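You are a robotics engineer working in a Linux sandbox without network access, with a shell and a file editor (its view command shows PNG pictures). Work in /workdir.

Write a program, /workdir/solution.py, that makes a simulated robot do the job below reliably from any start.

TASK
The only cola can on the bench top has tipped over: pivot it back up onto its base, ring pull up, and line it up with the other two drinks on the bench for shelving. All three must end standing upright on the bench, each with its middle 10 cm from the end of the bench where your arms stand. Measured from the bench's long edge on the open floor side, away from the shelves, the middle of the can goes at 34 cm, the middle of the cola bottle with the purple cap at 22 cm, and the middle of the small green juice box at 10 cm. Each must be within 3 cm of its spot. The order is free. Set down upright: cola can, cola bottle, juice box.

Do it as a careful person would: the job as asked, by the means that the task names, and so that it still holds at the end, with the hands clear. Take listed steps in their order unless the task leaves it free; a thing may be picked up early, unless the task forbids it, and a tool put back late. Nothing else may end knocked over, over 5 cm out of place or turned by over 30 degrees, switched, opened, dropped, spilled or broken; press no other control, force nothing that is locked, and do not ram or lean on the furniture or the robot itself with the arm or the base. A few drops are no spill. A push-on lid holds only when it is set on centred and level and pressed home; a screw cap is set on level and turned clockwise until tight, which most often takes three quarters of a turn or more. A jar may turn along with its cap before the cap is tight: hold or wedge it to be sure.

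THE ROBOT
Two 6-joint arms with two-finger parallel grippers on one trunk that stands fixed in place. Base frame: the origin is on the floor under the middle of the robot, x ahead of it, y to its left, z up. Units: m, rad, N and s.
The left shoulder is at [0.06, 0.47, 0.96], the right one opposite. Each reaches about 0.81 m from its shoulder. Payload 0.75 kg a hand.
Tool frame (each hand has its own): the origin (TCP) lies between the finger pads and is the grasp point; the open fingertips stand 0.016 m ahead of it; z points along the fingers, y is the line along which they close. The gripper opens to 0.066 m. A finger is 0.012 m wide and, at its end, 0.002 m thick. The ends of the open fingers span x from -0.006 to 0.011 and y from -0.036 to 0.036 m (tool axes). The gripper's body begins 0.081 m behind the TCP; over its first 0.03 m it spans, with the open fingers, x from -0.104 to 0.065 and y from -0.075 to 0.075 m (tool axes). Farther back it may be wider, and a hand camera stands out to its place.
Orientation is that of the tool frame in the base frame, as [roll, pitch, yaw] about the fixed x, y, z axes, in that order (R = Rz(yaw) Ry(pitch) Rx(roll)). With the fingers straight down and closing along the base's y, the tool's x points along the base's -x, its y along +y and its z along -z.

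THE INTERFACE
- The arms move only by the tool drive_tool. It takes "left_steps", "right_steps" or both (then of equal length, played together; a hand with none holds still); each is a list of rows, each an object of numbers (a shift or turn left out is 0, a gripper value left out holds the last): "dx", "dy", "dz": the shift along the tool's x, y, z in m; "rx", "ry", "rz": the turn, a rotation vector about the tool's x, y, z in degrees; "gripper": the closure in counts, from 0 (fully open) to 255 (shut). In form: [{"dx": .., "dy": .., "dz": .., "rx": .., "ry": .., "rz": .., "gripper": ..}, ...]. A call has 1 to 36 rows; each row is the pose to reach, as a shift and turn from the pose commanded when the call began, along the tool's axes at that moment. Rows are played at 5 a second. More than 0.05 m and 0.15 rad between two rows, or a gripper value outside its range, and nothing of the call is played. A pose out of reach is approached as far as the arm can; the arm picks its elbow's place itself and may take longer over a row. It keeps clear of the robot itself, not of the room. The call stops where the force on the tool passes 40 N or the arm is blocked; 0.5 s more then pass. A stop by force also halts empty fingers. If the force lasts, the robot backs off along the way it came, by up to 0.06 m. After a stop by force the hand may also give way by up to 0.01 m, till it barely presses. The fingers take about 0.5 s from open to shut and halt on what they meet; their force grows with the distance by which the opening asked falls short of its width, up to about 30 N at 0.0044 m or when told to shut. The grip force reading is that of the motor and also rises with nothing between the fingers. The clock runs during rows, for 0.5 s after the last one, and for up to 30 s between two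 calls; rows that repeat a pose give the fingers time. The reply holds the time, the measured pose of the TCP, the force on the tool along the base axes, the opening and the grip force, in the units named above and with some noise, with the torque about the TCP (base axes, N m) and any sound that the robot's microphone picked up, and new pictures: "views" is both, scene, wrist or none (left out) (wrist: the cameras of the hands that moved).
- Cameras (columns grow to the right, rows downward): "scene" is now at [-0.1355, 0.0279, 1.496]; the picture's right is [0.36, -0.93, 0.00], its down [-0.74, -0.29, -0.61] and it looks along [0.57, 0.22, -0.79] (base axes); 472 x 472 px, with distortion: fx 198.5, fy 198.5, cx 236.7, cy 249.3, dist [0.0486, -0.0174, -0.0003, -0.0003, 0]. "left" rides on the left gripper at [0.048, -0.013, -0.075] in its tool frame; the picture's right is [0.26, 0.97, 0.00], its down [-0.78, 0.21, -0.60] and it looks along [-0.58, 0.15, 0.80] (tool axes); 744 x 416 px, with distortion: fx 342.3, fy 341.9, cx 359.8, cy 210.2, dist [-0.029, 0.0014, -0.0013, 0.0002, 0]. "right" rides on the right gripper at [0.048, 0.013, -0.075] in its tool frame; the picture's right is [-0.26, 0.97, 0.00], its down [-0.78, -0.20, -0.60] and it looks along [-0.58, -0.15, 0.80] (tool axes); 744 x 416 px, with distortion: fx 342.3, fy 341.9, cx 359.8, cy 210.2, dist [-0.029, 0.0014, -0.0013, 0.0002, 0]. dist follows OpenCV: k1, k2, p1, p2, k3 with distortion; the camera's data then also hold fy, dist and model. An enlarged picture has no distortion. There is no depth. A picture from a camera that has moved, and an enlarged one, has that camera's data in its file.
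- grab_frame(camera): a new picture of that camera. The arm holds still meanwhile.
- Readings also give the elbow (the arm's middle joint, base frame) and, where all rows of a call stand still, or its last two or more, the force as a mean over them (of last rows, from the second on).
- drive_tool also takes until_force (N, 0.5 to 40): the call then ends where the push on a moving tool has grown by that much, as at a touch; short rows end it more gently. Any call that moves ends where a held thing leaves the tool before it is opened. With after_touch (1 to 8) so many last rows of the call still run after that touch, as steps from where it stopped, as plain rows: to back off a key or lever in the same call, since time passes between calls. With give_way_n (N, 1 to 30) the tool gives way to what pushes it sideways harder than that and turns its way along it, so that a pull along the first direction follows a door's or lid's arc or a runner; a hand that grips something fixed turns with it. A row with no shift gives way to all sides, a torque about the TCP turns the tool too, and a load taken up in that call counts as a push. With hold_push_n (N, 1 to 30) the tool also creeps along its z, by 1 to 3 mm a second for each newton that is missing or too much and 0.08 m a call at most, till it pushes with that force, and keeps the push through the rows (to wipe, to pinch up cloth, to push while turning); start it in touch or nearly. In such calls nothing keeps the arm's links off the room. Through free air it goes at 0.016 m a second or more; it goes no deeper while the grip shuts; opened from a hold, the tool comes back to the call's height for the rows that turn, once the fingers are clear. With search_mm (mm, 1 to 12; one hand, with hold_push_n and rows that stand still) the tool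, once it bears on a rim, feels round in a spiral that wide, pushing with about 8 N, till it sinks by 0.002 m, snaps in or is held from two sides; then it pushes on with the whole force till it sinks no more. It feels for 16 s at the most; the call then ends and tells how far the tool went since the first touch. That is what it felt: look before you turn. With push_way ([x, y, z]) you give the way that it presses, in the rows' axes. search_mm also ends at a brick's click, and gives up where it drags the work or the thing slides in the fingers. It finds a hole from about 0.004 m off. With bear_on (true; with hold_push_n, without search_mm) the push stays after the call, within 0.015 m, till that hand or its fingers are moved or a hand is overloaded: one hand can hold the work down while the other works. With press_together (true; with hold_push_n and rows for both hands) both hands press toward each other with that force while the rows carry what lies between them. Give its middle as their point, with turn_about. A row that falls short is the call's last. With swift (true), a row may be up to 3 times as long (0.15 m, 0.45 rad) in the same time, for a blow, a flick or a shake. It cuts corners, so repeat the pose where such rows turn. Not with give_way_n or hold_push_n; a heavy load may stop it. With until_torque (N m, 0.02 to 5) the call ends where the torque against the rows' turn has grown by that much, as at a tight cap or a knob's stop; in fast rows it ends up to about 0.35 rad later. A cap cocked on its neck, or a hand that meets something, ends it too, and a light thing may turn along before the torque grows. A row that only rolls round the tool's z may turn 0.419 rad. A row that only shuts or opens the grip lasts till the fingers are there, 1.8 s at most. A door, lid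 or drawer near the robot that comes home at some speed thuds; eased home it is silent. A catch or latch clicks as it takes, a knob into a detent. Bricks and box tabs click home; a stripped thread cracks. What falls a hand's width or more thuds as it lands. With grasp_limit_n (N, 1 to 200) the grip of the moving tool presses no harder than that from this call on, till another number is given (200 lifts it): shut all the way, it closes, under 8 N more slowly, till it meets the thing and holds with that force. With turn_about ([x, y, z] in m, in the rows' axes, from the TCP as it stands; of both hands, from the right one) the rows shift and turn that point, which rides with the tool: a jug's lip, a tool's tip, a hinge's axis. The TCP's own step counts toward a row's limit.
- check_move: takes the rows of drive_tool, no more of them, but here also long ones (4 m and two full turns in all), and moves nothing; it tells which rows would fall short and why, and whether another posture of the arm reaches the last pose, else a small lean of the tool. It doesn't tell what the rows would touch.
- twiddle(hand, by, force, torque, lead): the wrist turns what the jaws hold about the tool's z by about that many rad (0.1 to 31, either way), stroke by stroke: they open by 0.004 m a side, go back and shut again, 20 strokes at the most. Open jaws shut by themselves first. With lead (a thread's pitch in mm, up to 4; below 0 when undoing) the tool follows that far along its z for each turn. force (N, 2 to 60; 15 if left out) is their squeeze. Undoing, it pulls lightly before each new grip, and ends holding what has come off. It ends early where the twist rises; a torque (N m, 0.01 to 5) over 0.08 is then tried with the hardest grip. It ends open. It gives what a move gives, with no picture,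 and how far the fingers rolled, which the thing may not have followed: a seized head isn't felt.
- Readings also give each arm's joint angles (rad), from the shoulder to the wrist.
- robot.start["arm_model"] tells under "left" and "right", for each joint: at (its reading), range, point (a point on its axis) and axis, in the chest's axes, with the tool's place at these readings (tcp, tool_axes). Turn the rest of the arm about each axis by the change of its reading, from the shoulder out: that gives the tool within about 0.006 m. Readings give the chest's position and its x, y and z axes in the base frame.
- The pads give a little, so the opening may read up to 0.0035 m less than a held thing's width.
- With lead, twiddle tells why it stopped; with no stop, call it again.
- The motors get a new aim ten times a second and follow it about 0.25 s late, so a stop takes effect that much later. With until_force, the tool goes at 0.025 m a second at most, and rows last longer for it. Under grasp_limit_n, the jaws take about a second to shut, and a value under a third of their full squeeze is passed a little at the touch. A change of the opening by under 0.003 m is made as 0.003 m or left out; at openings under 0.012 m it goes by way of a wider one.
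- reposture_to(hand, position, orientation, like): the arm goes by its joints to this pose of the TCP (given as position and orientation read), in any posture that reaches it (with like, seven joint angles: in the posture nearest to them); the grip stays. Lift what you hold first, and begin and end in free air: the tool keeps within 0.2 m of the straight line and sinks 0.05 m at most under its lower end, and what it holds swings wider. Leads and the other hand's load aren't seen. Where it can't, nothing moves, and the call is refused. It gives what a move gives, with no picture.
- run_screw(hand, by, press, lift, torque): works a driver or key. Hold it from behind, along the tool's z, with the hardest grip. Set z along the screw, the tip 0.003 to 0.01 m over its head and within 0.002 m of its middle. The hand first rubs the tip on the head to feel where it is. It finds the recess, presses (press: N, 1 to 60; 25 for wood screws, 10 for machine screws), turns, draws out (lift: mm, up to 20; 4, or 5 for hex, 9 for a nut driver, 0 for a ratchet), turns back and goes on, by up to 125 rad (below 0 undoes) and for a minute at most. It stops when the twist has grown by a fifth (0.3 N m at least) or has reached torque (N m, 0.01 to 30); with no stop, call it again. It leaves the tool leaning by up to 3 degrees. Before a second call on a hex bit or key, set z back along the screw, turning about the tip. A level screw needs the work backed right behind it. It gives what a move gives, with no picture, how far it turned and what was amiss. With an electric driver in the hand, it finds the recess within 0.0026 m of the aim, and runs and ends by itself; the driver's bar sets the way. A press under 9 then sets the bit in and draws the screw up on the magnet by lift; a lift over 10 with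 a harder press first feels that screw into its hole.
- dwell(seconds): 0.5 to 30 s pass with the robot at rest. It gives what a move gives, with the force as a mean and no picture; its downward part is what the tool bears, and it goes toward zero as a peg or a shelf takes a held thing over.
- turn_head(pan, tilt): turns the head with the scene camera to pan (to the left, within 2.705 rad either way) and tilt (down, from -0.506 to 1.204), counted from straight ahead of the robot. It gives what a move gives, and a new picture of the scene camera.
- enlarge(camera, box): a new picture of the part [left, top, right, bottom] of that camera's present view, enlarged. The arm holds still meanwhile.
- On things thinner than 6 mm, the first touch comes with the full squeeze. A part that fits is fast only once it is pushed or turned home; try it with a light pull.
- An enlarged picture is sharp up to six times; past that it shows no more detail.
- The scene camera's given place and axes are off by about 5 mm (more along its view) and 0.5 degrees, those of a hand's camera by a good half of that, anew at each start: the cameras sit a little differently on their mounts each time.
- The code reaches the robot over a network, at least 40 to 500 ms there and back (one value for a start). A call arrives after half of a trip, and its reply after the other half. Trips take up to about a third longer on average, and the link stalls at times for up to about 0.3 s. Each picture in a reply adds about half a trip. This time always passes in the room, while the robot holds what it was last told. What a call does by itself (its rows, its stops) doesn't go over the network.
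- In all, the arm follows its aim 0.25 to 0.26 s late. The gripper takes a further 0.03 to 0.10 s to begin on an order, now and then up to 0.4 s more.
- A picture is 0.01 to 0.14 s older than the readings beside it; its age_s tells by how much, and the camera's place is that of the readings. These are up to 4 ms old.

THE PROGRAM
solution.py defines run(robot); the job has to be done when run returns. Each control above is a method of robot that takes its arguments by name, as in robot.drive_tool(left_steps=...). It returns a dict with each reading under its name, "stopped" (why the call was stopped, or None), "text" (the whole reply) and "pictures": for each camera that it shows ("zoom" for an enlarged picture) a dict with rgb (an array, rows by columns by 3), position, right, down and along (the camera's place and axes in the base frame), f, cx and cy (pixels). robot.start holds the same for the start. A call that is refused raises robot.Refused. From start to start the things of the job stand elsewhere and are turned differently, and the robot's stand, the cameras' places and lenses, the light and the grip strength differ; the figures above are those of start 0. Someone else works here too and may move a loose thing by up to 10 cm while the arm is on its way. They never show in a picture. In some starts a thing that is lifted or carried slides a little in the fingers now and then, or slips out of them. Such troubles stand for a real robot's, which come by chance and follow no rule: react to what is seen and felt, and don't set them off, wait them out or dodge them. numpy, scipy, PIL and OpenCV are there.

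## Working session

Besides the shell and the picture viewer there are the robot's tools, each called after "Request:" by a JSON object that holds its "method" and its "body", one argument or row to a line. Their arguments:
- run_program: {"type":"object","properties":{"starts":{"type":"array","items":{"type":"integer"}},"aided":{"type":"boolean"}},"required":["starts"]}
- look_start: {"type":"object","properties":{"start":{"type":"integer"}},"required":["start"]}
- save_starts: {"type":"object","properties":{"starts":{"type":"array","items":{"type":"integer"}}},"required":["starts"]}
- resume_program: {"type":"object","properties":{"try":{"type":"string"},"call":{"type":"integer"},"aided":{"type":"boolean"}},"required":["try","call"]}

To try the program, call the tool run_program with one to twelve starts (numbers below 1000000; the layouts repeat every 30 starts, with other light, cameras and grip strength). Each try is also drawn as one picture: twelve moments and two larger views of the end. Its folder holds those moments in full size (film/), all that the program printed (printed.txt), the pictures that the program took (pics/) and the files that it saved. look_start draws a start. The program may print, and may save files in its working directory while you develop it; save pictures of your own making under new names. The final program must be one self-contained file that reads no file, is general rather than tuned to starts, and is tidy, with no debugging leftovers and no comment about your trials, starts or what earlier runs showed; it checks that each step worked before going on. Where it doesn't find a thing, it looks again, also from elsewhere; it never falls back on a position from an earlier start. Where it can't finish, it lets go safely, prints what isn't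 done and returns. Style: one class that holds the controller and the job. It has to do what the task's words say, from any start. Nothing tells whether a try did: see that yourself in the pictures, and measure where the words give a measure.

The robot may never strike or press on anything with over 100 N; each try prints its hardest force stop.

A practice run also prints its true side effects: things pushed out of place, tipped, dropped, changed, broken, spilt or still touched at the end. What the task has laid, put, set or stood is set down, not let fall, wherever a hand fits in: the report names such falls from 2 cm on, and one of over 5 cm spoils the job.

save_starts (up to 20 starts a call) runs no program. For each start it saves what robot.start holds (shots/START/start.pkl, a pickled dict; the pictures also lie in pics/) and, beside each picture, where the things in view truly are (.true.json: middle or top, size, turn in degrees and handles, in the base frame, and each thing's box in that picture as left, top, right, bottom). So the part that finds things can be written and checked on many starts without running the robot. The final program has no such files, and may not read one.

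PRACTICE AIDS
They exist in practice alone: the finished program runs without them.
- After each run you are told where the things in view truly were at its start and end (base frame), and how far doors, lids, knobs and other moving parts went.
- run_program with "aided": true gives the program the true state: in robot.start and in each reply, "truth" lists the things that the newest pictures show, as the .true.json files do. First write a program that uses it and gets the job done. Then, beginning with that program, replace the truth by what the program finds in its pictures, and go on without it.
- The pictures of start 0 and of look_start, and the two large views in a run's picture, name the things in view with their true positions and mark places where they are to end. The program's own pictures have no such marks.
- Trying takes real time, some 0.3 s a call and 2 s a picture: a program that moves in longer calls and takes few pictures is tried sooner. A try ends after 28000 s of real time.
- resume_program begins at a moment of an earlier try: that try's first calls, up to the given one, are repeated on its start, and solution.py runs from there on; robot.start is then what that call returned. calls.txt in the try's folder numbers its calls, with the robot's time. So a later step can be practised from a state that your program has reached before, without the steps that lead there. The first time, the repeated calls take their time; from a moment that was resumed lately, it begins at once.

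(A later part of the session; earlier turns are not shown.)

```bash
cd /workdir && grep -n -E "PLAN|TROUBLE" runs/011_start7/out.txt runs/011_start0/out.txt runs/011_start9/out.txt | cut -c1-200; awk '/PLAN cola bottle/{c++} c>=1' runs/011_start7/out.txt | grep -v -E "unmoved|find|bench" | cut -c1-220
```

```text
runs/011_start7/out.txt:7:7 8.6 PLAN cola can left heading -0.79 lean 0.00 [ 2.3 -2.3  8.4] [ 97.9 -97.8  78.3]
runs/011_start7/out.txt:58:45 45.7 PLAN cola can left heading -0.47 lean 0.30 [-71.  -76.1   0. ] [-71.  -76.1   0. ]
runs/011_start7/out.txt:118:87 82.4 PLAN cola bottle left heading -0.23 lean 1.40 [-228.6   33.2    0. ] [-228.6   33.2    0. ]
runs/011_start7/out.txt:154:114 111.2 TROUBLE the left arm stopped: stopped in row 1 (left hand): the force on the tool passed its limit at 40 N (the readings are from after the stop); the commanded p
runs/011_start7/out.txt:160:120 117.1 PLAN cola bottle left heading -0.23 lean 1.40 [-230.7   37.     0. ] [-230.7   37.     0. ]
runs/011_start7/out.txt:199:148 146.1 TROUBLE the left arm stopped: stopped in row 2 (left hand): the force on the tool passed its limit at 40 N (the readings are from after the stop); the commanded p
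runs/011_start7/out.txt:205:154 152.0 PLAN cola bottle left heading -0.23 lean 1.40 [-228.4   40.8    0. ] [-228.4   40.8    0. ]
runs/011_start7/out.txt:244:182 181.0 TROUBLE the left arm stopped: stopped in row 2 (left hand): the force on the tool passed its limit at 40 N (the readings are from after the stop); the commanded p
runs/011_start7/out.txt:250:188 187.0 PLAN cola bottle left heading -0.23 lean 1.40 [-227.8   43.1    0. ] [-227.8   43.1    0. ]
runs/011_start7/out.txt:305:226 226.0 PLAN juice box right heading 0.65 lean 0.60 [-162.4   26.7    0. ] [-162.4   26.7    0. ]
runs/011_start7/out.txt:362:268 267.7 TROUBLE the right arm stopped: stopped in row 2 (right hand): the force on the tool passed its limit at 40 N (the readings are from after the stop); the commanded
runs/011_start7/out.txt:368:274 272.8 PLAN juice box right heading 0.63 lean 0.70 [-160.9   27.7    0. ] [-160.9   27.7    0. ]
runs/011_start0/out.txt:7:7 8.5 PLAN cola can left heading -0.78 lean 0.00 [ 2.3 -2.3  8.4] [ 98.8 -96.9  78.3]
runs/011_start0/out.txt:55:43 44.9 PLAN cola can left heading -0.50 lean 0.30 [-73.3 -77.8   0. ] [-73.3 -77.8   0. ]
runs/011_start0/out.txt:114:85 80.2 PLAN juice box right heading 0.62 lean 0.50 [-35.5  68.5   0. ] [-35.5  68.5   0. ]
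runs/011_start0/out.txt:167:122 114.9 PLAN cola bottle left heading -0.26 lean 1.40 [-216.7   28.6    0. ] [-216.7   28.6    0. ]
runs/011_start0/out.txt:186:136 128.8 TROUBLE the left hand's camera doesn't show the cola bottle where it was
runs/011_start0/out.txt:192:142 134.3 PLAN cola bottle left heading -0.26 lean 1.40 [-216.8   28.6    0. ] [-216.8   28.6    0. ]
runs/011_start9/out.txt:7:7 9.2 PLAN cola can left heading -0.79 lean 0.30 [ 2.3 -2.3  8.4] [ 97.  -98.7  78.3]
runs/011_start9/out.txt:55:42 54.3 PLAN cola can left heading -0.50 lean 0.60 [-80.7 -83.9   0. ] [-80.7 -83.9   0. ]
runs/011_start9/out.txt:112:82 99.7 PLAN juice box right heading 1.55 lean 0.70 [-82.6   7.7   0. ] [-82.6   7.7   0. ]
runs/011_start9/out.txt:161:116 144.2 PLAN cola bottle left heading -0.68 lean 0.90 [-136.   -85.1    0. ] [-136.   -85.1    0. ]
runs/011_start9/out.txt:224:158 195.3 PLAN cola bottle left heading -0.85 lean 0.90 [ 7.9 15.5  0. ] [ 7.9 15.5  0. ]
runs/011_start9/out.txt:286:199 241.7 PLAN cola bottle left heading -0.82 lean 0.90 [ -5.4 -15.6   0. ] [ -5.4 -15.6   0. ]
87 82.4 PLAN cola bottle left heading -0.23 lean 1.40 [-228.6   33.2    0. ] [-228.6   33.2    0. ]
88 88.7 drive left [ 520.9  123.7 1116.4] miss [ 3.  -1.5 -3.6] [0.5 0.4 0.2] F [-9.7, 12.0, -1.9] 66.00
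90 91.0 drive left [ 561.1   93.2 1053.5] miss [-1.3  1.4  1.5] [0.5 0.  0.1] F [-12.2, 10.5, 1.0] 66.00
92 91.0 near left [  9.6 -13.4   4.7] [ 3.7 -1.6 -0.1] tool [ 10.2 -12.5 119.9] mount [-2.5 -1.4  4. ] 0.86 fit 0.89 0.97
93 93.4 drive left [ 626.2   63.4 1030.1] miss [ 0.7 -2.2 -0.6] [-0.2 -0.2 -0.2] F [-16.1, 14.2, 0.1] 66.00
95 93.4 near left [-3.   1.8 -0.5] [1.2 0.3 0.4] tool [ 0.8  3.  43.7] mount [-2.5 -1.4  4. ] 0.86 fit 0.90 0.99
96 95.3 drive left [ 666.5   56.8 1024.9] miss [ 0.1 -0.4 -1.3] [-0.3  0.2 -0.1] F [-18.1, 15.0, 1.3] 66.00
98 95.3 near left [-1.1  1.5 -1.6] [0.1 0.  0.4] tool [4.2 1.6 1.5] mount [-2.5 -1.4  4. ] 0.86 fit 0.92 0.99
99 98.2 grip left 255 [ 668.2   57.5 1024.5] 27.80 16.30 None
101 99.3 drive left [ 668.3   57.4 1024.4] miss [  0.1  -0.1 -13.1] [0.6 1.  0.1] F [-7.4, 5.6, -6.7] 27.80
      TRUE cola bottle [672.  67. 916.] yaw -67.0 tilt 0
102 100.4 drive left [ 668.7   56.8 1027.6] miss [ 0.5 -0.7 -9.9] [0.5 0.6 0.1] F [-4.8, 5.4, -8.7] 27.80
103 101.2 drive left [ 668.7   56.8 1027.9] miss [ 0.5 -0.7 -9.6] [0.5 0.7 0.1] F [7.8, -6.0, -10.7] 27.80
      TRUE cola bottle [673.  66. 917.] yaw -68.0 tilt 1
104 102.0 drive left [ 668.8   56.8 1028.3] miss [ 0.6 -0.7 -9.2] [0.3 0.5 0.1] F [13.8, -13.9, -12.4] 27.80
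      TRUE cola bottle [673.  65. 913.] yaw -68.0 tilt 1
106 104.3 drive left [ 669.    56.6 1024.8] miss [-0.2  0.2  0.1] [-0.2 -0.1  0. ] F [-1.2, 1.1, 4.3] 27.80
107 105.4 drive left [ 669.2   56.1 1024.7] miss [ 0.2 -0.5  3.9] [-0.  -0.6 -0.1] F [5.1, -4.7, 7.4] 27.60
108 106.4 drive left [ 669.2   56.1 1024.7] miss [0. 0. 4.] [ 0.  -0.2 -0.1] F [0.0, -0.3, 9.7] 27.60
109 107.4 drive left [ 669.1   55.7 1024.5] miss [-0.1 -0.4  3.8] [-0.2 -0.5 -0.1] F [7.4, -6.6, 9.7] 27.60
110 108.2 drive left [ 669.1   55.8 1024.5] miss [ 0.   0.1 -2. ] [ 0.1 -0.  -0. ] F [1.9, -2.9, 7.0] 27.60
110 108.2 down
      TRUE cola bottle [673.  64. 913.] yaw -68.0 tilt 0
112 109.6 grip left 0 [ 668.9   55.9 1016.3] 65.60 0.00 None
      TRUE cola bottle [673.  65. 913.] yaw -68.0 tilt 0
      TRUE cola bottle [674.  64. 913.] yaw -68.0 tilt 0
114 111.2 drive left [ 670.9   55.3 1029.8] miss [  2.   -0.6 -21.5] [1.  1.6 0.3] F [0.7, 1.1, -6.9] 65.60
114 111.2 TROUBLE the left arm stopped: stopped in row 1 (left hand): the force on the tool passed its limit at 40 N (the readings are from after the stop); the commanded pose is now the measured one
115 116.0 drive left [ 327.2  383.6 1127.3] miss [-2.8  3.6  7.3] [-1.4 -1.4 -0.1] F [0.8, -2.3, -7.4] 65.60
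120 117.1 PLAN cola bottle left heading -0.23 lean 1.40 [-230.7   37.     0. ] [-230.7   37.     0. ]
121 124.2 drive left [ 516.8  123.7 1114. ] miss [-0.3 -0.6 -6. ] [0.6 0.6 0.1] F [-8.1, 12.2, -3.1] 65.60
123 126.6 drive left [ 565.3   86.  1050.4] miss [ 0.3 -2.1 -1.6] [ 0.3 -0.2 -0.2] F [-12.0, 10.7, 0.7] 65.60
125 126.6 near left [  9.2 -13.7   5. ] [ 3.8 -1.2 -0.7] tool [  7.9  -9.1 116.7] mount [-2.5 -1.4  4. ] 0.86 fit 0.91 0.97
126 128.8 drive left [ 627.6   62.3 1030.4] miss [-0.2  0.7 -0.5] [-0.3  0.3 -0.1] F [-16.7, 13.3, 0.6] 65.60
128 128.8 near left [-2.7  2.1 -1.1] [ 1.1 -0.   0.9] tool [ 0.7  0.6 45.4] mount [-2.5 -1.4  4. ] 0.86 fit 0.92 0.99
129 130.9 drive left [ 670.    53.5 1025.2] miss [ 1.1  0.  -0.6] [ 0.1  0.2 -0.1] F [-17.5, 14.1, 3.1] 65.60
131 130.9 near left [-0.6  1.5 -0.9] [ 0.1 -0.3 -0. ] tool [4.2 1.  1.1] mount [-2.5 -1.4  4. ] 0.86 fit 0.90 1.00
132 133.4 grip left 255 [ 670.6   53.6 1025.7] 27.80 16.90 None
      TRUE cola bottle [674.  66. 918.] yaw -67.0 tilt 1
134 134.7 drive left [ 671.9   55.2 1031.2] miss [ 1.3  1.6 -7.5] [0.2 0.7 0.7] F [-15.5, 14.6, -5.6] 27.80
      TRUE cola bottle [673.  65. 915.] yaw -68.0 tilt 1
135 135.7 drive left [ 671.2   53.3 1027.9] miss [  0.6  -0.3 -10.8] [0.7 0.7 0.1] F [14.2, -13.7, -4.9] 27.80
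      TRUE cola bottle [673.  63. 915.] yaw -68.0 tilt 0
136 136.5 drive left [ 670.9   52.1 1027.4] miss [  0.3  -1.5 -11.3] [ 0.5  0.6 -0.2] F [16.7, -16.3, -9.7] 27.80
      TRUE cola bottle [674.  65. 915.] yaw -68.0 tilt 1
137 137.3 drive left [ 671.4   53.7 1027.9] miss [  0.8   0.1 -10.8] [0.9 0.6 0.1] F [4.9, -3.8, -13.4] 27.80
      TRUE cola bottle [673.  63. 917.] yaw -68.0 tilt 0
138 138.1 drive left [ 671.1   52.7 1029.1] miss [ 0.5 -0.9 -9.6] [0.5 0.7 0. ] F [7.8, -7.3, -17.7] 27.80
138 138.1 lifted
      TRUE cola bottle [670.  61. 913.] yaw -68.0 tilt 1
      TRUE cola bottle [671.  61. 913.] yaw -68.0 tilt 0
141 140.3 drive left [ 668.5   51.5 1025.4] miss [ 1.2 -0.5  3.9] [-0.1 -0.8 -0.2] F [-7.4, 5.2, 5.1] 27.80
142 141.3 drive left [ 668.7   51.2 1025.4] miss [ 0.2 -0.3  4. ] [-0.1 -0.2 -0. ] F [-7.9, 6.5, 7.3] 27.60
143 142.3 drive left [ 669.1   50.4 1025.1] miss [ 0.4 -0.8  3.7] [ 0.1 -0.3 -0.1] F [-14.1, 11.0, 9.0] 27.60
      TRUE cola bottle [671.  60. 913.] yaw -68.0 tilt 0
144 143.1 drive left [ 669.2   50.  1025.2] miss [ 0.1 -0.4 -1.9] [-0.1 -0.1 -0.1] F [-12.6, 7.8, 6.1] 27.60
144 143.1 down
146 144.5 grip left 0 [ 670.3   50.1 1016.1] 65.60 0.10 None
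148 146.1 drive left [ 672.2   48.6 1032.6] miss [  1.9  -1.5 -18.5] [1.  1.  0.1] F [-1.7, 1.8, -5.5] 65.60
148 146.1 TROUBLE the left arm stopped: stopped in row 2 (left hand): the force on the tool passed its limit at 40 N (the readings are from after the stop); the commanded pose is now the measured one
149 150.9 drive left [ 326.3  385.2 1128. ] miss [-3.7  5.2  8. ] [-1.5 -1.6 -0.1] F [0.9, -1.9, -7.5] 65.60
154 152.0 PLAN cola bottle left heading -0.23 lean 1.40 [-228.4   40.8    0. ] [-228.4   40.8    0. ]
155 159.1 drive left [ 515.8  122.2 1114.3] miss [ 1.3  0.8 -5.7] [0.7 0.8 0.3] F [-8.0, 11.2, -1.4] 65.60
157 161.4 drive left [ 563.3   82.8 1050.2] miss [ 1.  -1.9 -1.8] [ 0.2 -0.1 -0.2] F [-11.6, 12.5, 0.4] 65.60
159 161.4 near left [  8.6 -13.5   5.1] [ 3.7 -1.3 -0.2] tool [  7.7  -9.2 115.5] mount [-2.5 -1.4  4. ] 0.86 fit 0.91 0.97
160 163.8 drive left [ 624.6   59.  1032. ] miss [0.2 0.7 1. ] [-0.1  0.  -0. ] F [-16.6, 14.5, 0.2] 65.60
162 163.8 near left [-2.4  1.8 -1.3] [1.2 0.2 1.1] tool [ 2.6  0.1 45.8] mount [-2.5 -1.4  4. ] 0.86 fit 0.91 0.99
163 165.6 drive left [ 666.    50.4 1024.5] miss [ 0.1  0.7 -1.2] [-0.1  0.1 -0.1] F [-17.9, 15.6, 1.1] 65.60
165 165.6 near left [-0.9  1.6 -1.2] [0.1 0.  0.4] tool [3.8 0.6 1.8] mount [-2.5 -1.4  4. ] 0.86 fit 0.88 0.99
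166 168.2 grip left 255 [ 666.9   50.6 1024.6] 28.60 16.70 None
      TRUE cola bottle [671.  62. 918.] yaw -68.0 tilt 1
168 169.4 drive left [ 667.9   51.  1029.7] miss [ 1.   0.4 -7.9] [0.2 0.7 0.4] F [-14.2, 14.3, -5.6] 28.40
      TRUE cola bottle [671.  62. 916.] yaw -69.0 tilt 1
169 170.4 drive left [ 667.4   50.5 1027.9] miss [ 0.5 -0.1 -9.7] [0.5 0.6 0.2] F [14.9, -13.0, -5.3] 28.40
      TRUE cola bottle [671.  61. 915.] yaw -69.0 tilt 1
170 171.2 drive left [ 667.1   49.4 1026.6] miss [  0.2  -1.2 -11. ] [ 0.6  0.6 -0.3] F [7.2, -6.8, -10.0] 28.40
      TRUE cola bottle [671.  62. 916.] yaw -69.0 tilt 1
171 172.2 drive left [ 667.4   50.8 1027.4] miss [  0.5   0.2 -10.2] [0.8 0.5 0.2] F [0.9, -0.5, -13.7] 28.40
      TRUE cola bottle [672.  59. 919.] yaw -69.0 tilt 0
172 173.1 drive left [ 667.5   49.2 1030.2] miss [ 0.6 -1.4 -7.4] [-0.   0.4 -0.1] F [16.6, -15.9, -14.1] 28.40
172 173.1 lifted
      TRUE cola bottle [669.  59. 913.] yaw -69.0 tilt 1
      TRUE cola bottle [669.  59. 913.] yaw -69.0 tilt 0
175 175.2 drive left [ 665.4   48.8 1024.4] miss [ 1.8 -0.6  3.8] [-0.1 -0.5 -0.1] F [-15.1, 12.4, 3.0] 28.40
      TRUE cola bottle [670.  58. 913.] yaw -69.0 tilt 0
176 176.2 drive left [ 666.4   48.2 1024.2] miss [ 1.  -0.6  3.8] [-0.1 -0.6  0.1] F [-13.6, 13.3, 6.5] 28.40
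177 177.2 drive left [ 666.8   47.9 1024.1] miss [ 0.4 -0.3  3.9] [-0.1 -0.4 -0. ] F [-9.6, 7.5, 6.5] 28.40
178 178.0 drive left [ 666.8   47.9 1024.2] miss [ 0.   0.  -1.9] [ 0.1  0.3 -0.2] F [-9.3, 8.0, 5.5] 28.40
178 178.0 down
180 179.4 grip left 0 [ 667.1   47.9 1016.9] 66.00 0.00 None
182 181.0 drive left [ 668.    45.2 1032.1] miss [  0.9  -2.7 -19.8] [ 0.9  1.1 -0.4] F [-0.7, 0.4, -7.7] 66.00
182 181.0 TROUBLE the left arm stopped: stopped in row 2 (left hand): the force on the tool passed its limit at 40 N (the readings are from after the stop); the commanded pose is now the measured one
183 185.9 drive left [ 325.2  385.3 1125.4] miss [-4.8  5.3  5.4] [-1.8 -1.4  0.3] F [0.2, -1.8, -9.6] 66.00
188 187.0 PLAN cola bottle left heading -0.23 lean 1.40 [-227.8   43.1    0. ] [-227.8   43.1    0. ]
189 194.0 drive left [ 511.9  120.  1115.9] miss [-1.4 -0.  -4.1] [ 0.4  0.2 -0. ] F [-9.1, 12.1, -1.6] 66.00
191 196.4 drive left [ 564.    82.8 1052.1] miss [2.2 0.3 0.1] [ 0.6 -0.1 -0.2] F [-13.0, 11.0, 0.5] 66.00
193 196.4 near left [  8.5 -13.1   4.6] [ 3.9 -1.4 -0.5] tool [  9.8 -11.5 115. ] mount [-2.5 -1.4  4. ] 0.86 fit 0.90 0.97
194 198.8 drive left [ 624.6   55.5 1028.9] miss [ 0.8 -0.9 -1.7] [-0.5  0.3  0. ] F [-15.0, 13.5, 1.0] 66.00
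196 198.8 near left [-2.5  1.5 -0.7] [1.1 0.3 0.9] tool [-0.6  1.4 44.2] mount [-2.5 -1.4  4. ] 0.86 fit 0.91 0.99
197 200.7 drive left [ 664.5   46.5 1025.7] miss [-0.6 -0.9 -0.2] [-0.  -0.3 -0.2] F [-19.1, 16.0, 1.7] 66.00
199 200.7 near left [-0.2  1.6 -0.9] [ 0.1 -0.3 -0. ] tool [4.5 2.5 2.9] mount [-2.5 -1.4  4. ] 0.86 fit 0.91 1.00
200 203.3 grip left 255 [ 666.1   47.5 1025.1] 28.60 16.30 None
      TRUE cola bottle [669.  59. 913.] yaw -69.0 tilt 1
202 204.5 drive left [ 666.4   48.5 1025.3] miss [  0.3   1.  -12.8] [0.5 1.2 0.3] F [-9.2, 10.6, -7.5] 28.40
      TRUE cola bottle [672.  56. 922.] yaw -69.0 tilt 0
203 205.7 drive left [ 666.8   46.2 1034.1] miss [ 0.7 -1.3 -4. ] [-0.1  0.2  0.2] F [-9.1, 7.8, -8.4] 28.40
203 205.7 lifted
      TRUE cola bottle [634.  65. 915.] yaw -72.0 tilt 12
205 207.7 drive left [ 609.6   58.2 1025.9] miss [  0.5  -0.1 -12.2] [ 1.1  0.7 -0.4] F [21.2, -19.4, -8.8] 28.20
205 207.7 carried
      TRUE cola bottle [554.  80. 926.] yaw -71.0 tilt 1
207 209.7 drive left [ 549.5   68.7 1038.4] miss [-2.7 -0.3  0.3] [-0.  -0.2 -0.1] F [17.0, -18.7, -8.6] 28.00
207 209.7 carried
      TRUE cola bottle [554.  81. 925.] yaw -71.0 tilt 1
      TRUE cola bottle [503.  93. 928.] yaw -71.0 tilt 2
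209 211.7 drive left [ 496.6   81.1 1040.7] miss [1.4 1.3 2.6] [-0.  -0.5  0. ] F [12.9, -17.0, -10.0] 28.00
209 211.7 carried
      TRUE cola bottle [502.  93. 928.] yaw -71.0 tilt 2
      TRUE cola bottle [443. 101. 927.] yaw -71.0 tilt 1
211 213.7 drive left [ 437.8   89.4 1040.8] miss [-0.5 -1.2  2.7] [ 0.1 -0.4  0.1] F [10.0, -15.7, -10.7] 28.00
211 213.7 carried
      TRUE cola bottle [442. 102. 926.] yaw -72.0 tilt 1
213 214.8 drive left [ 436.8   91.3 1039.8] miss [-1.   1.9  3. ] [-0.4 -0.3  0.1] F [4.2, -7.4, -2.9] 28.00
      TRUE cola bottle [441. 100. 925.] yaw -72.0 tilt 1
214 215.8 drive left [ 436.1   91.4 1039.1] miss [-0.7  0.1  3.3] [-0.5 -0.1 -0.1] F [1.5, -1.9, -0.1] 28.00
      TRUE cola bottle [440. 100. 925.] yaw -72.0 tilt 2
215 216.9 drive left [ 435.7   91.6 1038.8] miss [-0.4  0.2  3.7] [-0.2 -0.2 -0.2] F [3.3, -2.5, 1.7] 28.00
      TRUE cola bottle [439. 102. 924.] yaw -72.0 tilt 1
216 217.9 drive left [ 435.7   92.5 1037.3] miss [ 0.   0.9 -3.5] [0.9 0.2 0.2] F [-1.2, 2.6, -6.3] 28.00
216 217.9 down
      TRUE cola bottle [439. 102. 923.] yaw -73.0 tilt 1
      TRUE cola bottle [438. 100. 913.] yaw -72.0 tilt 0
218 219.3 grip left 0 [ 435.7   90.6 1039.4] 66.00 0.10 None
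220 220.8 drive left [ 435.2   89.9 1078.6] miss [-0.5 -0.7  4.2] [-0.6 -0.7 -0.4] F [-0.3, -0.1, -9.3] 66.00
221 224.9 drive left [ 326.9  381.2 1124.7] miss [-3.1  1.2  4.7] [-1.5 -0.6  0.5] F [-9.4, 1.4, -10.7] 66.00
226 226.0 PLAN juice box right heading 0.65 lean 0.60 [-162.4   26.7    0. ] [-162.4   26.7    0. ]
227 230.6 drive right [ 461.8 -147.6 1116.2] miss [ 1.   2.6 -3.8] [-0.2  0.9  0.2] F [-14.3, -10.2, -9.1] 66.00
229 234.6 drive right [ 520.7 -104.6  945.3] miss [3.7 0.7 0.3] [-0.3 -0.4 -0.2] F [-16.4, -12.3, -0.9] 66.00
231 234.6 near right [11.8 -8.1  0.5] [ 3.3  2.  -3.3] tool [-46.5 -10.9 110.8] mount [ 0.4  0.3 -1. ] 0.88 fit 0.79 0.72
232 236.9 drive right [558.8 -84.8 897.6] miss [-0.1  1.8  0.2] [ 0.2 -0.1  0.2] F [-19.8, -13.5, -0.5] 66.00
234 236.9 near right [ 1.3 -0.6  1.3] [ 0.  -0.1 -1.2] tool [-40.3  -3.8  46.6] mount [ 0.4  0.4 -1.3] 0.89 fit 0.74 0.72
235 239.3 drive right [609.6 -55.1 884.8] miss [-0.4 -1.4 -2. ] [ 0.3  0.5 -0.1] F [-28.1, -20.6, -2.1] 66.00
237 239.3 near right [-0.9  3.2  1. ] [ 0.4 -0.6 -0.2] tool [-0.2  4.3  3. ] mount [ 0.2  0.4 -1.8] 0.90 fit 0.63 0.80
238 240.7 drive right [609.1 -50.  887.4] miss [ 0.   0.5 -0.3] [-0.2  0.   0. ] F [-29.7, -22.7, -1.6] 66.00
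240 240.7 near right [-0.9  0.1 -0.4] [ 0.1 -0.3  0.2] tool [3.8 0.2 3.5] mount [ 0.2  0.4 -1.8] 0.90 fit 0.69 0.80
      TRUE juice box [606. -45. 859.] yaw -53.0 tilt 0
241 243.4 grip right 255 [609.9 -49.1 887.7] 45.60 8.30 None
      TRUE juice box [603. -47. 863.] yaw -53.0 tilt 1
243 244.6 drive right [607.2 -50.1 891.2] miss [-2.7 -1.  -9.5] [-0.6  1.   0.1] F [-13.3, -10.5, -7.5] 45.60
      TRUE juice box [605. -45. 865.] yaw -53.0 tilt 0
244 245.4 drive right [609.  -48.4 893.3] miss [-0.9  0.7 -7.4] [-0.2  0.2 -0.1] F [-6.1, -4.6, -9.4] 45.60
      TRUE juice box [606. -46. 868.] yaw -53.0 tilt 0
245 246.3 drive right [609.8 -49.3 895.9] miss [-0.1 -0.2 -4.8] [-0.3  0.3 -0.1] F [3.3, 3.0, -9.8] 45.60
245 246.3 lifted
      TRUE juice box [603. -46. 872.] yaw -54.0 tilt 0
      TRUE juice box [604. -45. 868.] yaw -53.0 tilt 0
248 248.5 drive right [608.  -48.9 896.3] miss [ 1.3  0.6 -0.5] [ 0.1 -0.  -0.1] F [5.3, 4.9, 3.4] 45.60
      TRUE juice box [604. -46. 859.] yaw -53.0 tilt 0
249 249.5 drive right [608.2 -49.7 887.3] miss [ 0.2 -0.8 -5. ] [-0.5  0.1  0. ] F [-11.9, -10.3, 0.8] 45.60
      TRUE juice box [606. -45. 859.] yaw -54.0 tilt 2
250 250.5 drive right [610.2 -48.4 887.2] miss [2.  1.3 3.9] [ 0.5 -0.7  0. ] F [15.9, 11.7, 10.5] 45.60
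251 251.5 drive right [610.4 -48.2 885.9] miss [0.2 0.2 2.7] [ 0.2 -0.2  0.1] F [14.0, 11.0, 11.2] 45.60
      TRUE juice box [605. -45. 859.] yaw -54.0 tilt 1
252 252.5 drive right [610.2 -48.2 882.9] miss [-0.2  0.   1. ] [0. 0. 0.] F [12.8, 8.8, 11.0] 45.60
253 253.7 drive right [610.7 -48.2 880.8] miss [0.5 0.  1.9] [ 0.2 -0.1 -0. ] F [10.8, 8.2, 10.7] 45.60
254 254.7 drive right [610.6 -48.2 879.2] miss [-0.1  0.   2.4] [ 0.1 -0.1  0. ] F [9.5, 7.8, 12.1] 45.60
255 255.7 drive right [611.  -47.6 879.2] miss [0.4 0.6 4. ] [ 0.2 -0.1  0.1] F [-2.2, -1.2, 11.6] 45.60
256 256.7 drive right [611.5 -47.7 874.5] miss [ 0.5 -0.1 -0.7] [ 0.1 -0.1  0. ] F [7.4, 5.4, 12.5] 45.80
      TRUE juice box [604. -46. 859.] yaw -54.0 tilt 0
257 257.7 drive right [611.8 -47.5 870.4] miss [ 0.3  0.2 -0.1] [ 0.1 -0.2 -0. ] F [10.0, 5.7, 12.8] 45.80
258 258.8 drive right [611.9 -47.6 868.3] miss [ 0.1 -0.1  1.9] [-0.  -0.1 -0. ] F [9.7, 7.0, 12.6] 45.80
259 259.8 drive right [612.4 -47.2 864.9] miss [0.5 0.4 0.6] [ 0.1 -0.1  0. ] F [7.7, 4.6, 13.4] 45.80
260 260.8 drive right [612.5 -47.4 862. ] miss [ 0.1 -0.2  1.1] [ 0.1 -0.1 -0. ] F [10.7, 7.9, 14.1] 45.80
261 261.8 drive right [612.4 -47.4 856.7] miss [-0.1  0.  -1.3] [-0.1  0.1  0. ] F [8.9, 6.3, 13.0] 46.00
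262 262.8 drive right [612.5 -47.4 854.8] miss [0.1 0.  2.1] [ 0.1 -0.1 -0. ] F [8.7, 5.7, 13.7] 46.00
263 263.9 drive right [612.3 -47.7 849.6] miss [-0.2 -0.3 -1.2] [-0.1  0.1  0. ] F [6.0, 3.7, 14.0] 46.00
      TRUE juice box [604. -47. 859.] yaw -55.0 tilt 0
264 264.8 drive right [611.9 -48.1 849.5] miss [-0.4 -0.4 -2.1] [-0.2  0.3 -0. ] F [-12.7, -10.0, 6.6] 46.00
264 264.8 down
266 266.1 grip right 0 [609.4 -49.5 839.5] 66.00 0.20 None
268 267.7 drive right [607.6 -51.  851.8] miss [ -1.8  -1.5 -22.7] [-1.2  1.5  0. ] F [10.8, 8.4, -7.4] 66.00
268 267.7 TROUBLE the right arm stopped: stopped in row 2 (right hand): the force on the tool passed its limit at 40 N (the readings are from after the stop); the commanded pose is now the measured one
269 271.7 drive right [ 326.5 -255.2 1127.6] miss [-3.5 -5.2  7.6] [ 1.1 -1.2 -0. ] F [10.8, 8.3, 8.1] 66.00
274 272.8 PLAN juice box right heading 0.63 lean 0.70 [-160.9   27.7    0. ] [-160.9   27.7    0. ]
275 277.4 drive right [ 470.5 -139.5 1120.5] miss [-1.1 -1.   0.5] [-0.   0.1  0.2] F [-14.6, -12.0, -7.9] 66.00
277 281.4 drive right [ 515.1 -103.   945.3] miss [1.4 1.6 0.3] [-0.3 -0.1 -0.3] F [-0.8, 0.7, 5.6] 66.00
279 281.4 near right [12.  -9.  -0.7] [ 3.4  2.  -2.9] tool [-36.2 -13.9 116.7] mount [ 0.2  0.4 -1.8] 0.90 fit 0.79 0.71
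280 283.7 drive right [557.5 -85.7 898.4] miss [0.9 2.2 2.2] [ 0.4 -0.2  0.3] F [-18.5, -13.7, 0.6] 66.00
282 283.7 near right [ 2.5 -0.2  1.6] [-0.5  0.8 -2.1] tool [-34.7  -4.2  52.2] mount [ 0.2  0.4 -1.8] 0.90 fit 0.74 0.72
283 286.1 drive right [609.1 -56.6 883.4] miss [-0.3 -1.2 -2.4] [0.1 0.4 0. ] F [-24.1, -18.2, -0.1] 66.00
285 286.1 near right [-1.7  2.5  1.9] [ 1.3 -2.2 -0.2] tool [-0.   4.1  1.4] mount [ 0.2  0.4 -1.8] 0.90 fit 0.72 0.82
286 287.5 drive right [608.2 -53.3 885.1] miss [ 0.5 -0.3 -2.6] [-0.1  0.3 -0.2] F [-20.5, -15.6, -1.2] 66.00
288 287.5 near right [-0.4 -0.  -0.7] [-0.2  0.3 -0.3] tool [2.3 0.9 2.2] mount [ 0.2  0.4 -1.8] 0.90 fit 0.75 0.83
      TRUE juice box [604. -48. 860.] yaw -55.0 tilt 0
289 290.2 grip right 255 [608.  -52.6 888. ] 45.60 9.00 None
      TRUE juice box [604. -47. 861.] yaw -56.0 tilt 0
      TRUE juice box [602. -49. 863.] yaw -55.0 tilt 1
291 291.4 drive right [606.3 -53.  890.2] miss [ -1.7  -0.4 -10.8] [-0.5  0.8  0.2] F [-12.5, -9.2, -8.7] 45.60
      TRUE juice box [603. -48. 863.] yaw -55.0 tilt 1
292 292.2 drive right [607.  -52.9 890.9] miss [ -1.   -0.3 -10.1] [-0.4  0.5  0.2] F [10.1, 7.6, -7.7] 45.60
      TRUE juice box [604. -48. 872.] yaw -56.0 tilt 1
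293 293.1 drive right [608.1 -52.8 899.3] miss [ 0.1 -0.2 -1.7] [-0.2 -0.2 -0.4] F [10.8, 7.1, -8.2] 45.60
293 293.1 lifted
      TRUE juice box [549. -38. 874.] yaw -55.0 tilt 0
295 295.1 drive right [553.4 -43.2 901.2] miss [-1.   0.2  0.2] [0.  0.1 0.2] F [23.2, 20.9, -5.1] 45.60
295 295.1 carried
      TRUE juice box [498. -30. 876.] yaw -55.0 tilt 1
297 297.3 drive right [502.1 -35.6 903.1] miss [ 1.4 -1.5  2.1] [-0.1 -0.5 -0. ] F [18.7, 19.2, -5.9] 45.60
297 297.3 carried
      TRUE juice box [499. -30. 876.] yaw -55.0 tilt 1
      TRUE juice box [445. -19. 875.] yaw -55.0 tilt 1
299 299.3 drive right [448.5 -25.3 901.4] miss [ 1.4 -0.4  0.4] [ 0.2 -0.4 -0.2] F [14.8, 19.9, -5.6] 45.60
299 299.3 carried
      TRUE juice box [444. -19. 873.] yaw -55.0 tilt 1
301 300.5 drive right [447.6 -25.3 899.6] miss [-0.9  0.   2.2] [ 0.2 -0.2  0.2] F [8.7, 10.1, -0.9] 45.60
      TRUE juice box [443. -18. 872.] yaw -55.0 tilt 1
302 301.5 drive right [446.9 -24.9 898.7] miss [-0.7  0.4  3.1] [ 0.1 -0.3 -0. ] F [3.8, 1.5, -0.9] 45.60
      TRUE juice box [444. -18. 872.] yaw -55.0 tilt 1
303 302.5 drive right [447.2 -25.  898.9] miss [ 0.3 -0.1  4.2] [-0.  -0.1 -0.2] F [-0.1, -0.4, 2.6] 45.60
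      TRUE juice box [443. -18. 871.] yaw -55.0 tilt 1
304 303.3 drive right [446.2 -25.  898.2] miss [-1.   0.  -2.7] [-0.1  0.3  0.4] F [-1.1, 0.6, -2.6] 45.60
304 303.3 down
      TRUE juice box [443. -18. 859.] yaw -55.0 tilt 0
306 304.7 grip right 0 [447.  -24.8 898.4] 65.60 0.10 None
308 306.3 drive right [447.1 -24.5 931.3] miss [ 0.1  0.3 -2.1] [ 0.1 -0.1 -0.1] F [-1.0, -1.5, -9.7] 65.60
309 309.8 drive right [ 329.7 -253.  1125.7] miss [-0.3 -3.   5.7] [ 1.4 -0.5  0.1] F [11.0, 9.8, 7.5] 65.60
```

```bash
cd /workdir && cat > show.py <<'E'
import sys,pickle,numpy as np
np.set_printoptions(precision=4,suppress=True,linewidth=200)
log,fits=pickle.load(open(f'runs/{sys.argv[1]}/log.pkl','rb'))
for i in range(int(sys.argv[2]),int(sys.argv[3])+1):
    c,a,r=log[i]
    if c!='drive_tool': continue
    h='left' if 'left_steps' in a else 'right'
    rows=a[h+'_steps']
    print(i,h,len(rows),{k:round(v,4) for k,v in rows[-1].items()})
    if len(sys.argv)>4: print(r['text'])
    else: print('    ',r['time_s'],r[h+'_position'],r[h+'_joint angles'],r[h+'_contact_force'],r[h+'_ft_torque'],r['stopped'], r['text'].splitlines()[0][:150])
E
python show.py 011_start2 128 145; python show.py 011_start2 134 134 1; cat t13.py
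```

```text
128 left 5 {'dx': -0.0078, 'dy': 0.0059, 'dz': 0.0471, 'rx': -0.1163, 'ry': 0.0613, 'rz': -0.9106}
     128.3 [0.6721, 0.1035, 1.0128] [0.66, 0.74, 0.0, 1.148, -1.827, 0.461, 1.981] [-18.8, 13.0, 2.1] [0.06, -0.17, 0.27] None time_s: 128.3
131 left 2 {'gripper': 255}
     131.2 [0.673, 0.1026, 1.013] [0.661, 0.745, 0.0, 1.141, -1.836, 0.461, 1.984] [-14.3, 8.4, 3.3] [0.0, -0.08, 0.26] None time_s: 131.2
133 left 2 {'dx': -0.0294, 'dy': -0.0005, 'dz': -0.0065, 'rx': 0.1617, 'ry': -1.2466, 'rz': -0.5913}
     132.3 [0.6733, 0.1016, 1.0142] [0.66, 0.744, 0.0, 1.126, -1.758, 0.45, 1.909] [-7.7, 3.2, -7.2] [-0.01, -0.27, 0.27] None time_s: 132.3
134 left 1 {'dx': -0.0117, 'dy': 0.0018, 'dz': -0.0028, 'rx': -0.4246, 'ry': -1.4111, 'rz': 0.1078}
     133.2 [0.674, 0.1023, 1.0168] [0.66, 0.744, 0.0, 1.126, -1.777, 0.457, 1.923] [7.4, -4.5, -8.8] [-0.15, 0.16, -0.3] None time_s: 133.2
135 left 1 {'dx': -0.0052, 'dy': -0.001, 'dz': -0.0028, 'rx': 0.4863, 'ry': 0.0461, 'rz': 0.1497}
     134.0 [0.6741, 0.1028, 1.0158] [0.66, 0.744, 0.0, 1.126, -1.763, 0.456, 1.899] [12.7, -8.8, -12.4] [0.04, -0.1, 0.15] None time_s: 134.0
136 left 1 {'dx': -0.0063, 'dy': -0.0012, 'dz': -0.0033, 'rx': 0.4065, 'ry': -0.5493, 'rz': -0.6006}
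     135.1 [0.6733, 0.1021, 1.014] [0.66, 0.744, 0.0, 1.127, -1.756, 0.449, 1.895] [-5.2, 3.8, -1.5] [-0.11, -0.14, -0.06] stopped in row 1 (left hand): the force on the tool passed its limit at 40 N (the readings are from after the stop); the commanded pose is now the measured one time_s: 135.1
137 left 2 {'dx': 0.0138, 'dy': 0.0012, 'dz': 0.0033, 'rx': -0.3966, 'ry': 0.6629, 'rz': 0.3661}
     136.2 [0.6736, 0.1012, 1.0134] [0.66, 0.747, 0.0, 1.129, -1.789, 0.45, 1.934] [-1.7, 2.3, 4.6] [-0.12, 0.16, -0.31] None time_s: 136.2
138 left 2 {'dx': 0.0101, 'dy': 0.0005, 'dz': 0.0024, 'rx': -0.1789, 'ry': 0.4252, 'rz': 0.2266}
     137.2 [0.6739, 0.1016, 1.0129] [0.661, 0.752, 0.0, 1.129, -1.806, 0.463, 1.951] [-3.3, 2.2, 7.7] [-0.19, 0.31, -0.34] None time_s: 137.2
139 left 2 {'dx': 0.0039, 'dy': 0.0001, 'dz': 0.0007, 'rx': 0.0038, 'ry': -0.0041, 'rz': -0.0001}
     138.2 [0.6744, 0.1014, 1.0126] [0.661, 0.754, 0.0, 1.127, -1.822, 0.463, 1.963] [1.2, -1.4, 8.3] [-0.04, 0.16, -0.18] None time_s: 138.2
140 left 1 {'dx': -0.0096, 'dy': -0.0009, 'dz': -0.0015, 'rx': 0.2124, 'ry': -0.5068, 'rz': -0.3161}
     139.0 [0.6745, 0.1016, 1.0128] [0.661, 0.754, 0.0, 1.129, -1.822, 0.463, 1.962] [-1.0, 0.2, 4.2] [-0.08, -0.12, -0.07] None time_s: 139.0
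142 left 2 {'gripper': 0}
     140.4 [0.6743, 0.1023, 1.0099] [0.661, 0.756, 0.0, 1.129, -1.803, 0.463, 1.946] [-2.5, 1.7, 3.2] [0.04, -0.15, 0.19] None time_s: 140.4
144 left 4 {'dx': -0.0499, 'dy': -0.0022, 'dz': -0.0096, 'rx': 0.4223, 'ry': -1.2705, 'rz': -0.6456}
     142.0 [0.6752, 0.1, 1.0211] [0.66, 0.745, 0.0, 1.089, -1.642, 0.442, 1.765] [-2.1, -0.1, -8.0] [0.13, -0.09, 0.22] None time_s: 142.0
145 left 20 {'dx': -0.0213, 'dy': 0.2001, 'dz': -0.4091, 'rx': 3.2594, 'ry': 61.0791, 'rz': 4.6098}
     146.6 [0.3251, 0.3825, 1.128] [0.311, -0.461, 0.0, 1.826, 0.01, 1.443, 0.019] [1.5, -2.4, -8.6] [-0.01, -0.27, 0.05] None time_s: 146.6
134 left 1 {'dx': -0.0117, 'dy': 0.0018, 'dz': -0.0028, 'rx': -0.4246, 'ry': -1.4111, 'rz': 0.1078}
time_s: 133.2
left_position: [0.674, 0.1023, 1.0168]
left_orientation: [-2.93, 1.389, -3.133]
left_contact_force: [7.4, -4.5, -8.8]
left_ft_torque: [-0.15, 0.16, -0.3]
left_opening: 0.0279
left_finger_force: 17.1
left_joint angles: [0.66, 0.744, 0.0, 1.126, -1.777, 0.457, 1.923]
left_elbow: [0.2548, 0.3189, 1.14]
right_position: [0.3277, -0.2555, 1.1242]
right_orientation: [3.126, 0.32, -2.55]
right_contact_force: [8.9, 9.5, 6.7]
right_ft_torque: [0.09, -0.04, 0.07]
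right_opening: 0.0659
right_finger_force: 0.0
right_joint angles: [0.682, -0.246, 0.0, 1.655, -0.012, 1.415, 0.087]
right_elbow: [0.0478, -0.4801, 1.2648]
left joints allow a turn about the tool's z of: [4.887, -1.047]
chest position: [0.0002, -0.0, 0.9602]
chest axes: [[1.0, 0.0, -0.0001], [0.0, 1.0, 0.0], [0.0001, 0.0, 1.0]]
head pan, tilt: [0.222, 0.85]
exec(open('vt.py').read())
np.set_printoptions(precision=1)
log,fits=pickle.load(open(f'runs/{sys.argv[1]}/log.pkl','rb')); v=make(log[0][2])
aim={h:v.pose(h) for h in PARKING}; prev={h:v.joints(h) for h in PARKING}
for k,(c,a,r) in enumerate(log[:int(sys.argv[2])]):
    if c!='drive_tool': continue
    h='left' if 'left_steps' in a else 'right'; row=a[h+'_steps'][-1]; v.reading=r
    if 'dx' not in row: continue
    p,R=aim[h]; aim[h]=(p+R@[row['dx'],row['dy'],row['dz']],R@turn(np.radians([row['rx'],row['ry'],row['rz']])))
    q=v.inverse(h,*v.pose(h),v.joints(h))[0]; qc=v.inverse(h,*aim[h],q)[0]
    tau=v.forward(h,q)[2].T@np.r_[r[h+'_contact_force'],r[h+'_ft_torque']]
    print(k,h[0],'el %.2f'%q[2],'dq',((q-prev[h])*1e3).round().astype(int),'off',((qc-q)*1e3).round().astype(int),'tau',-tau,'|F| %.0f'%np.linalg.norm(r[h+'_contact_force']),'OOR' if 'out of reach' in r['text'] else '')
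    prev[h]=q
```

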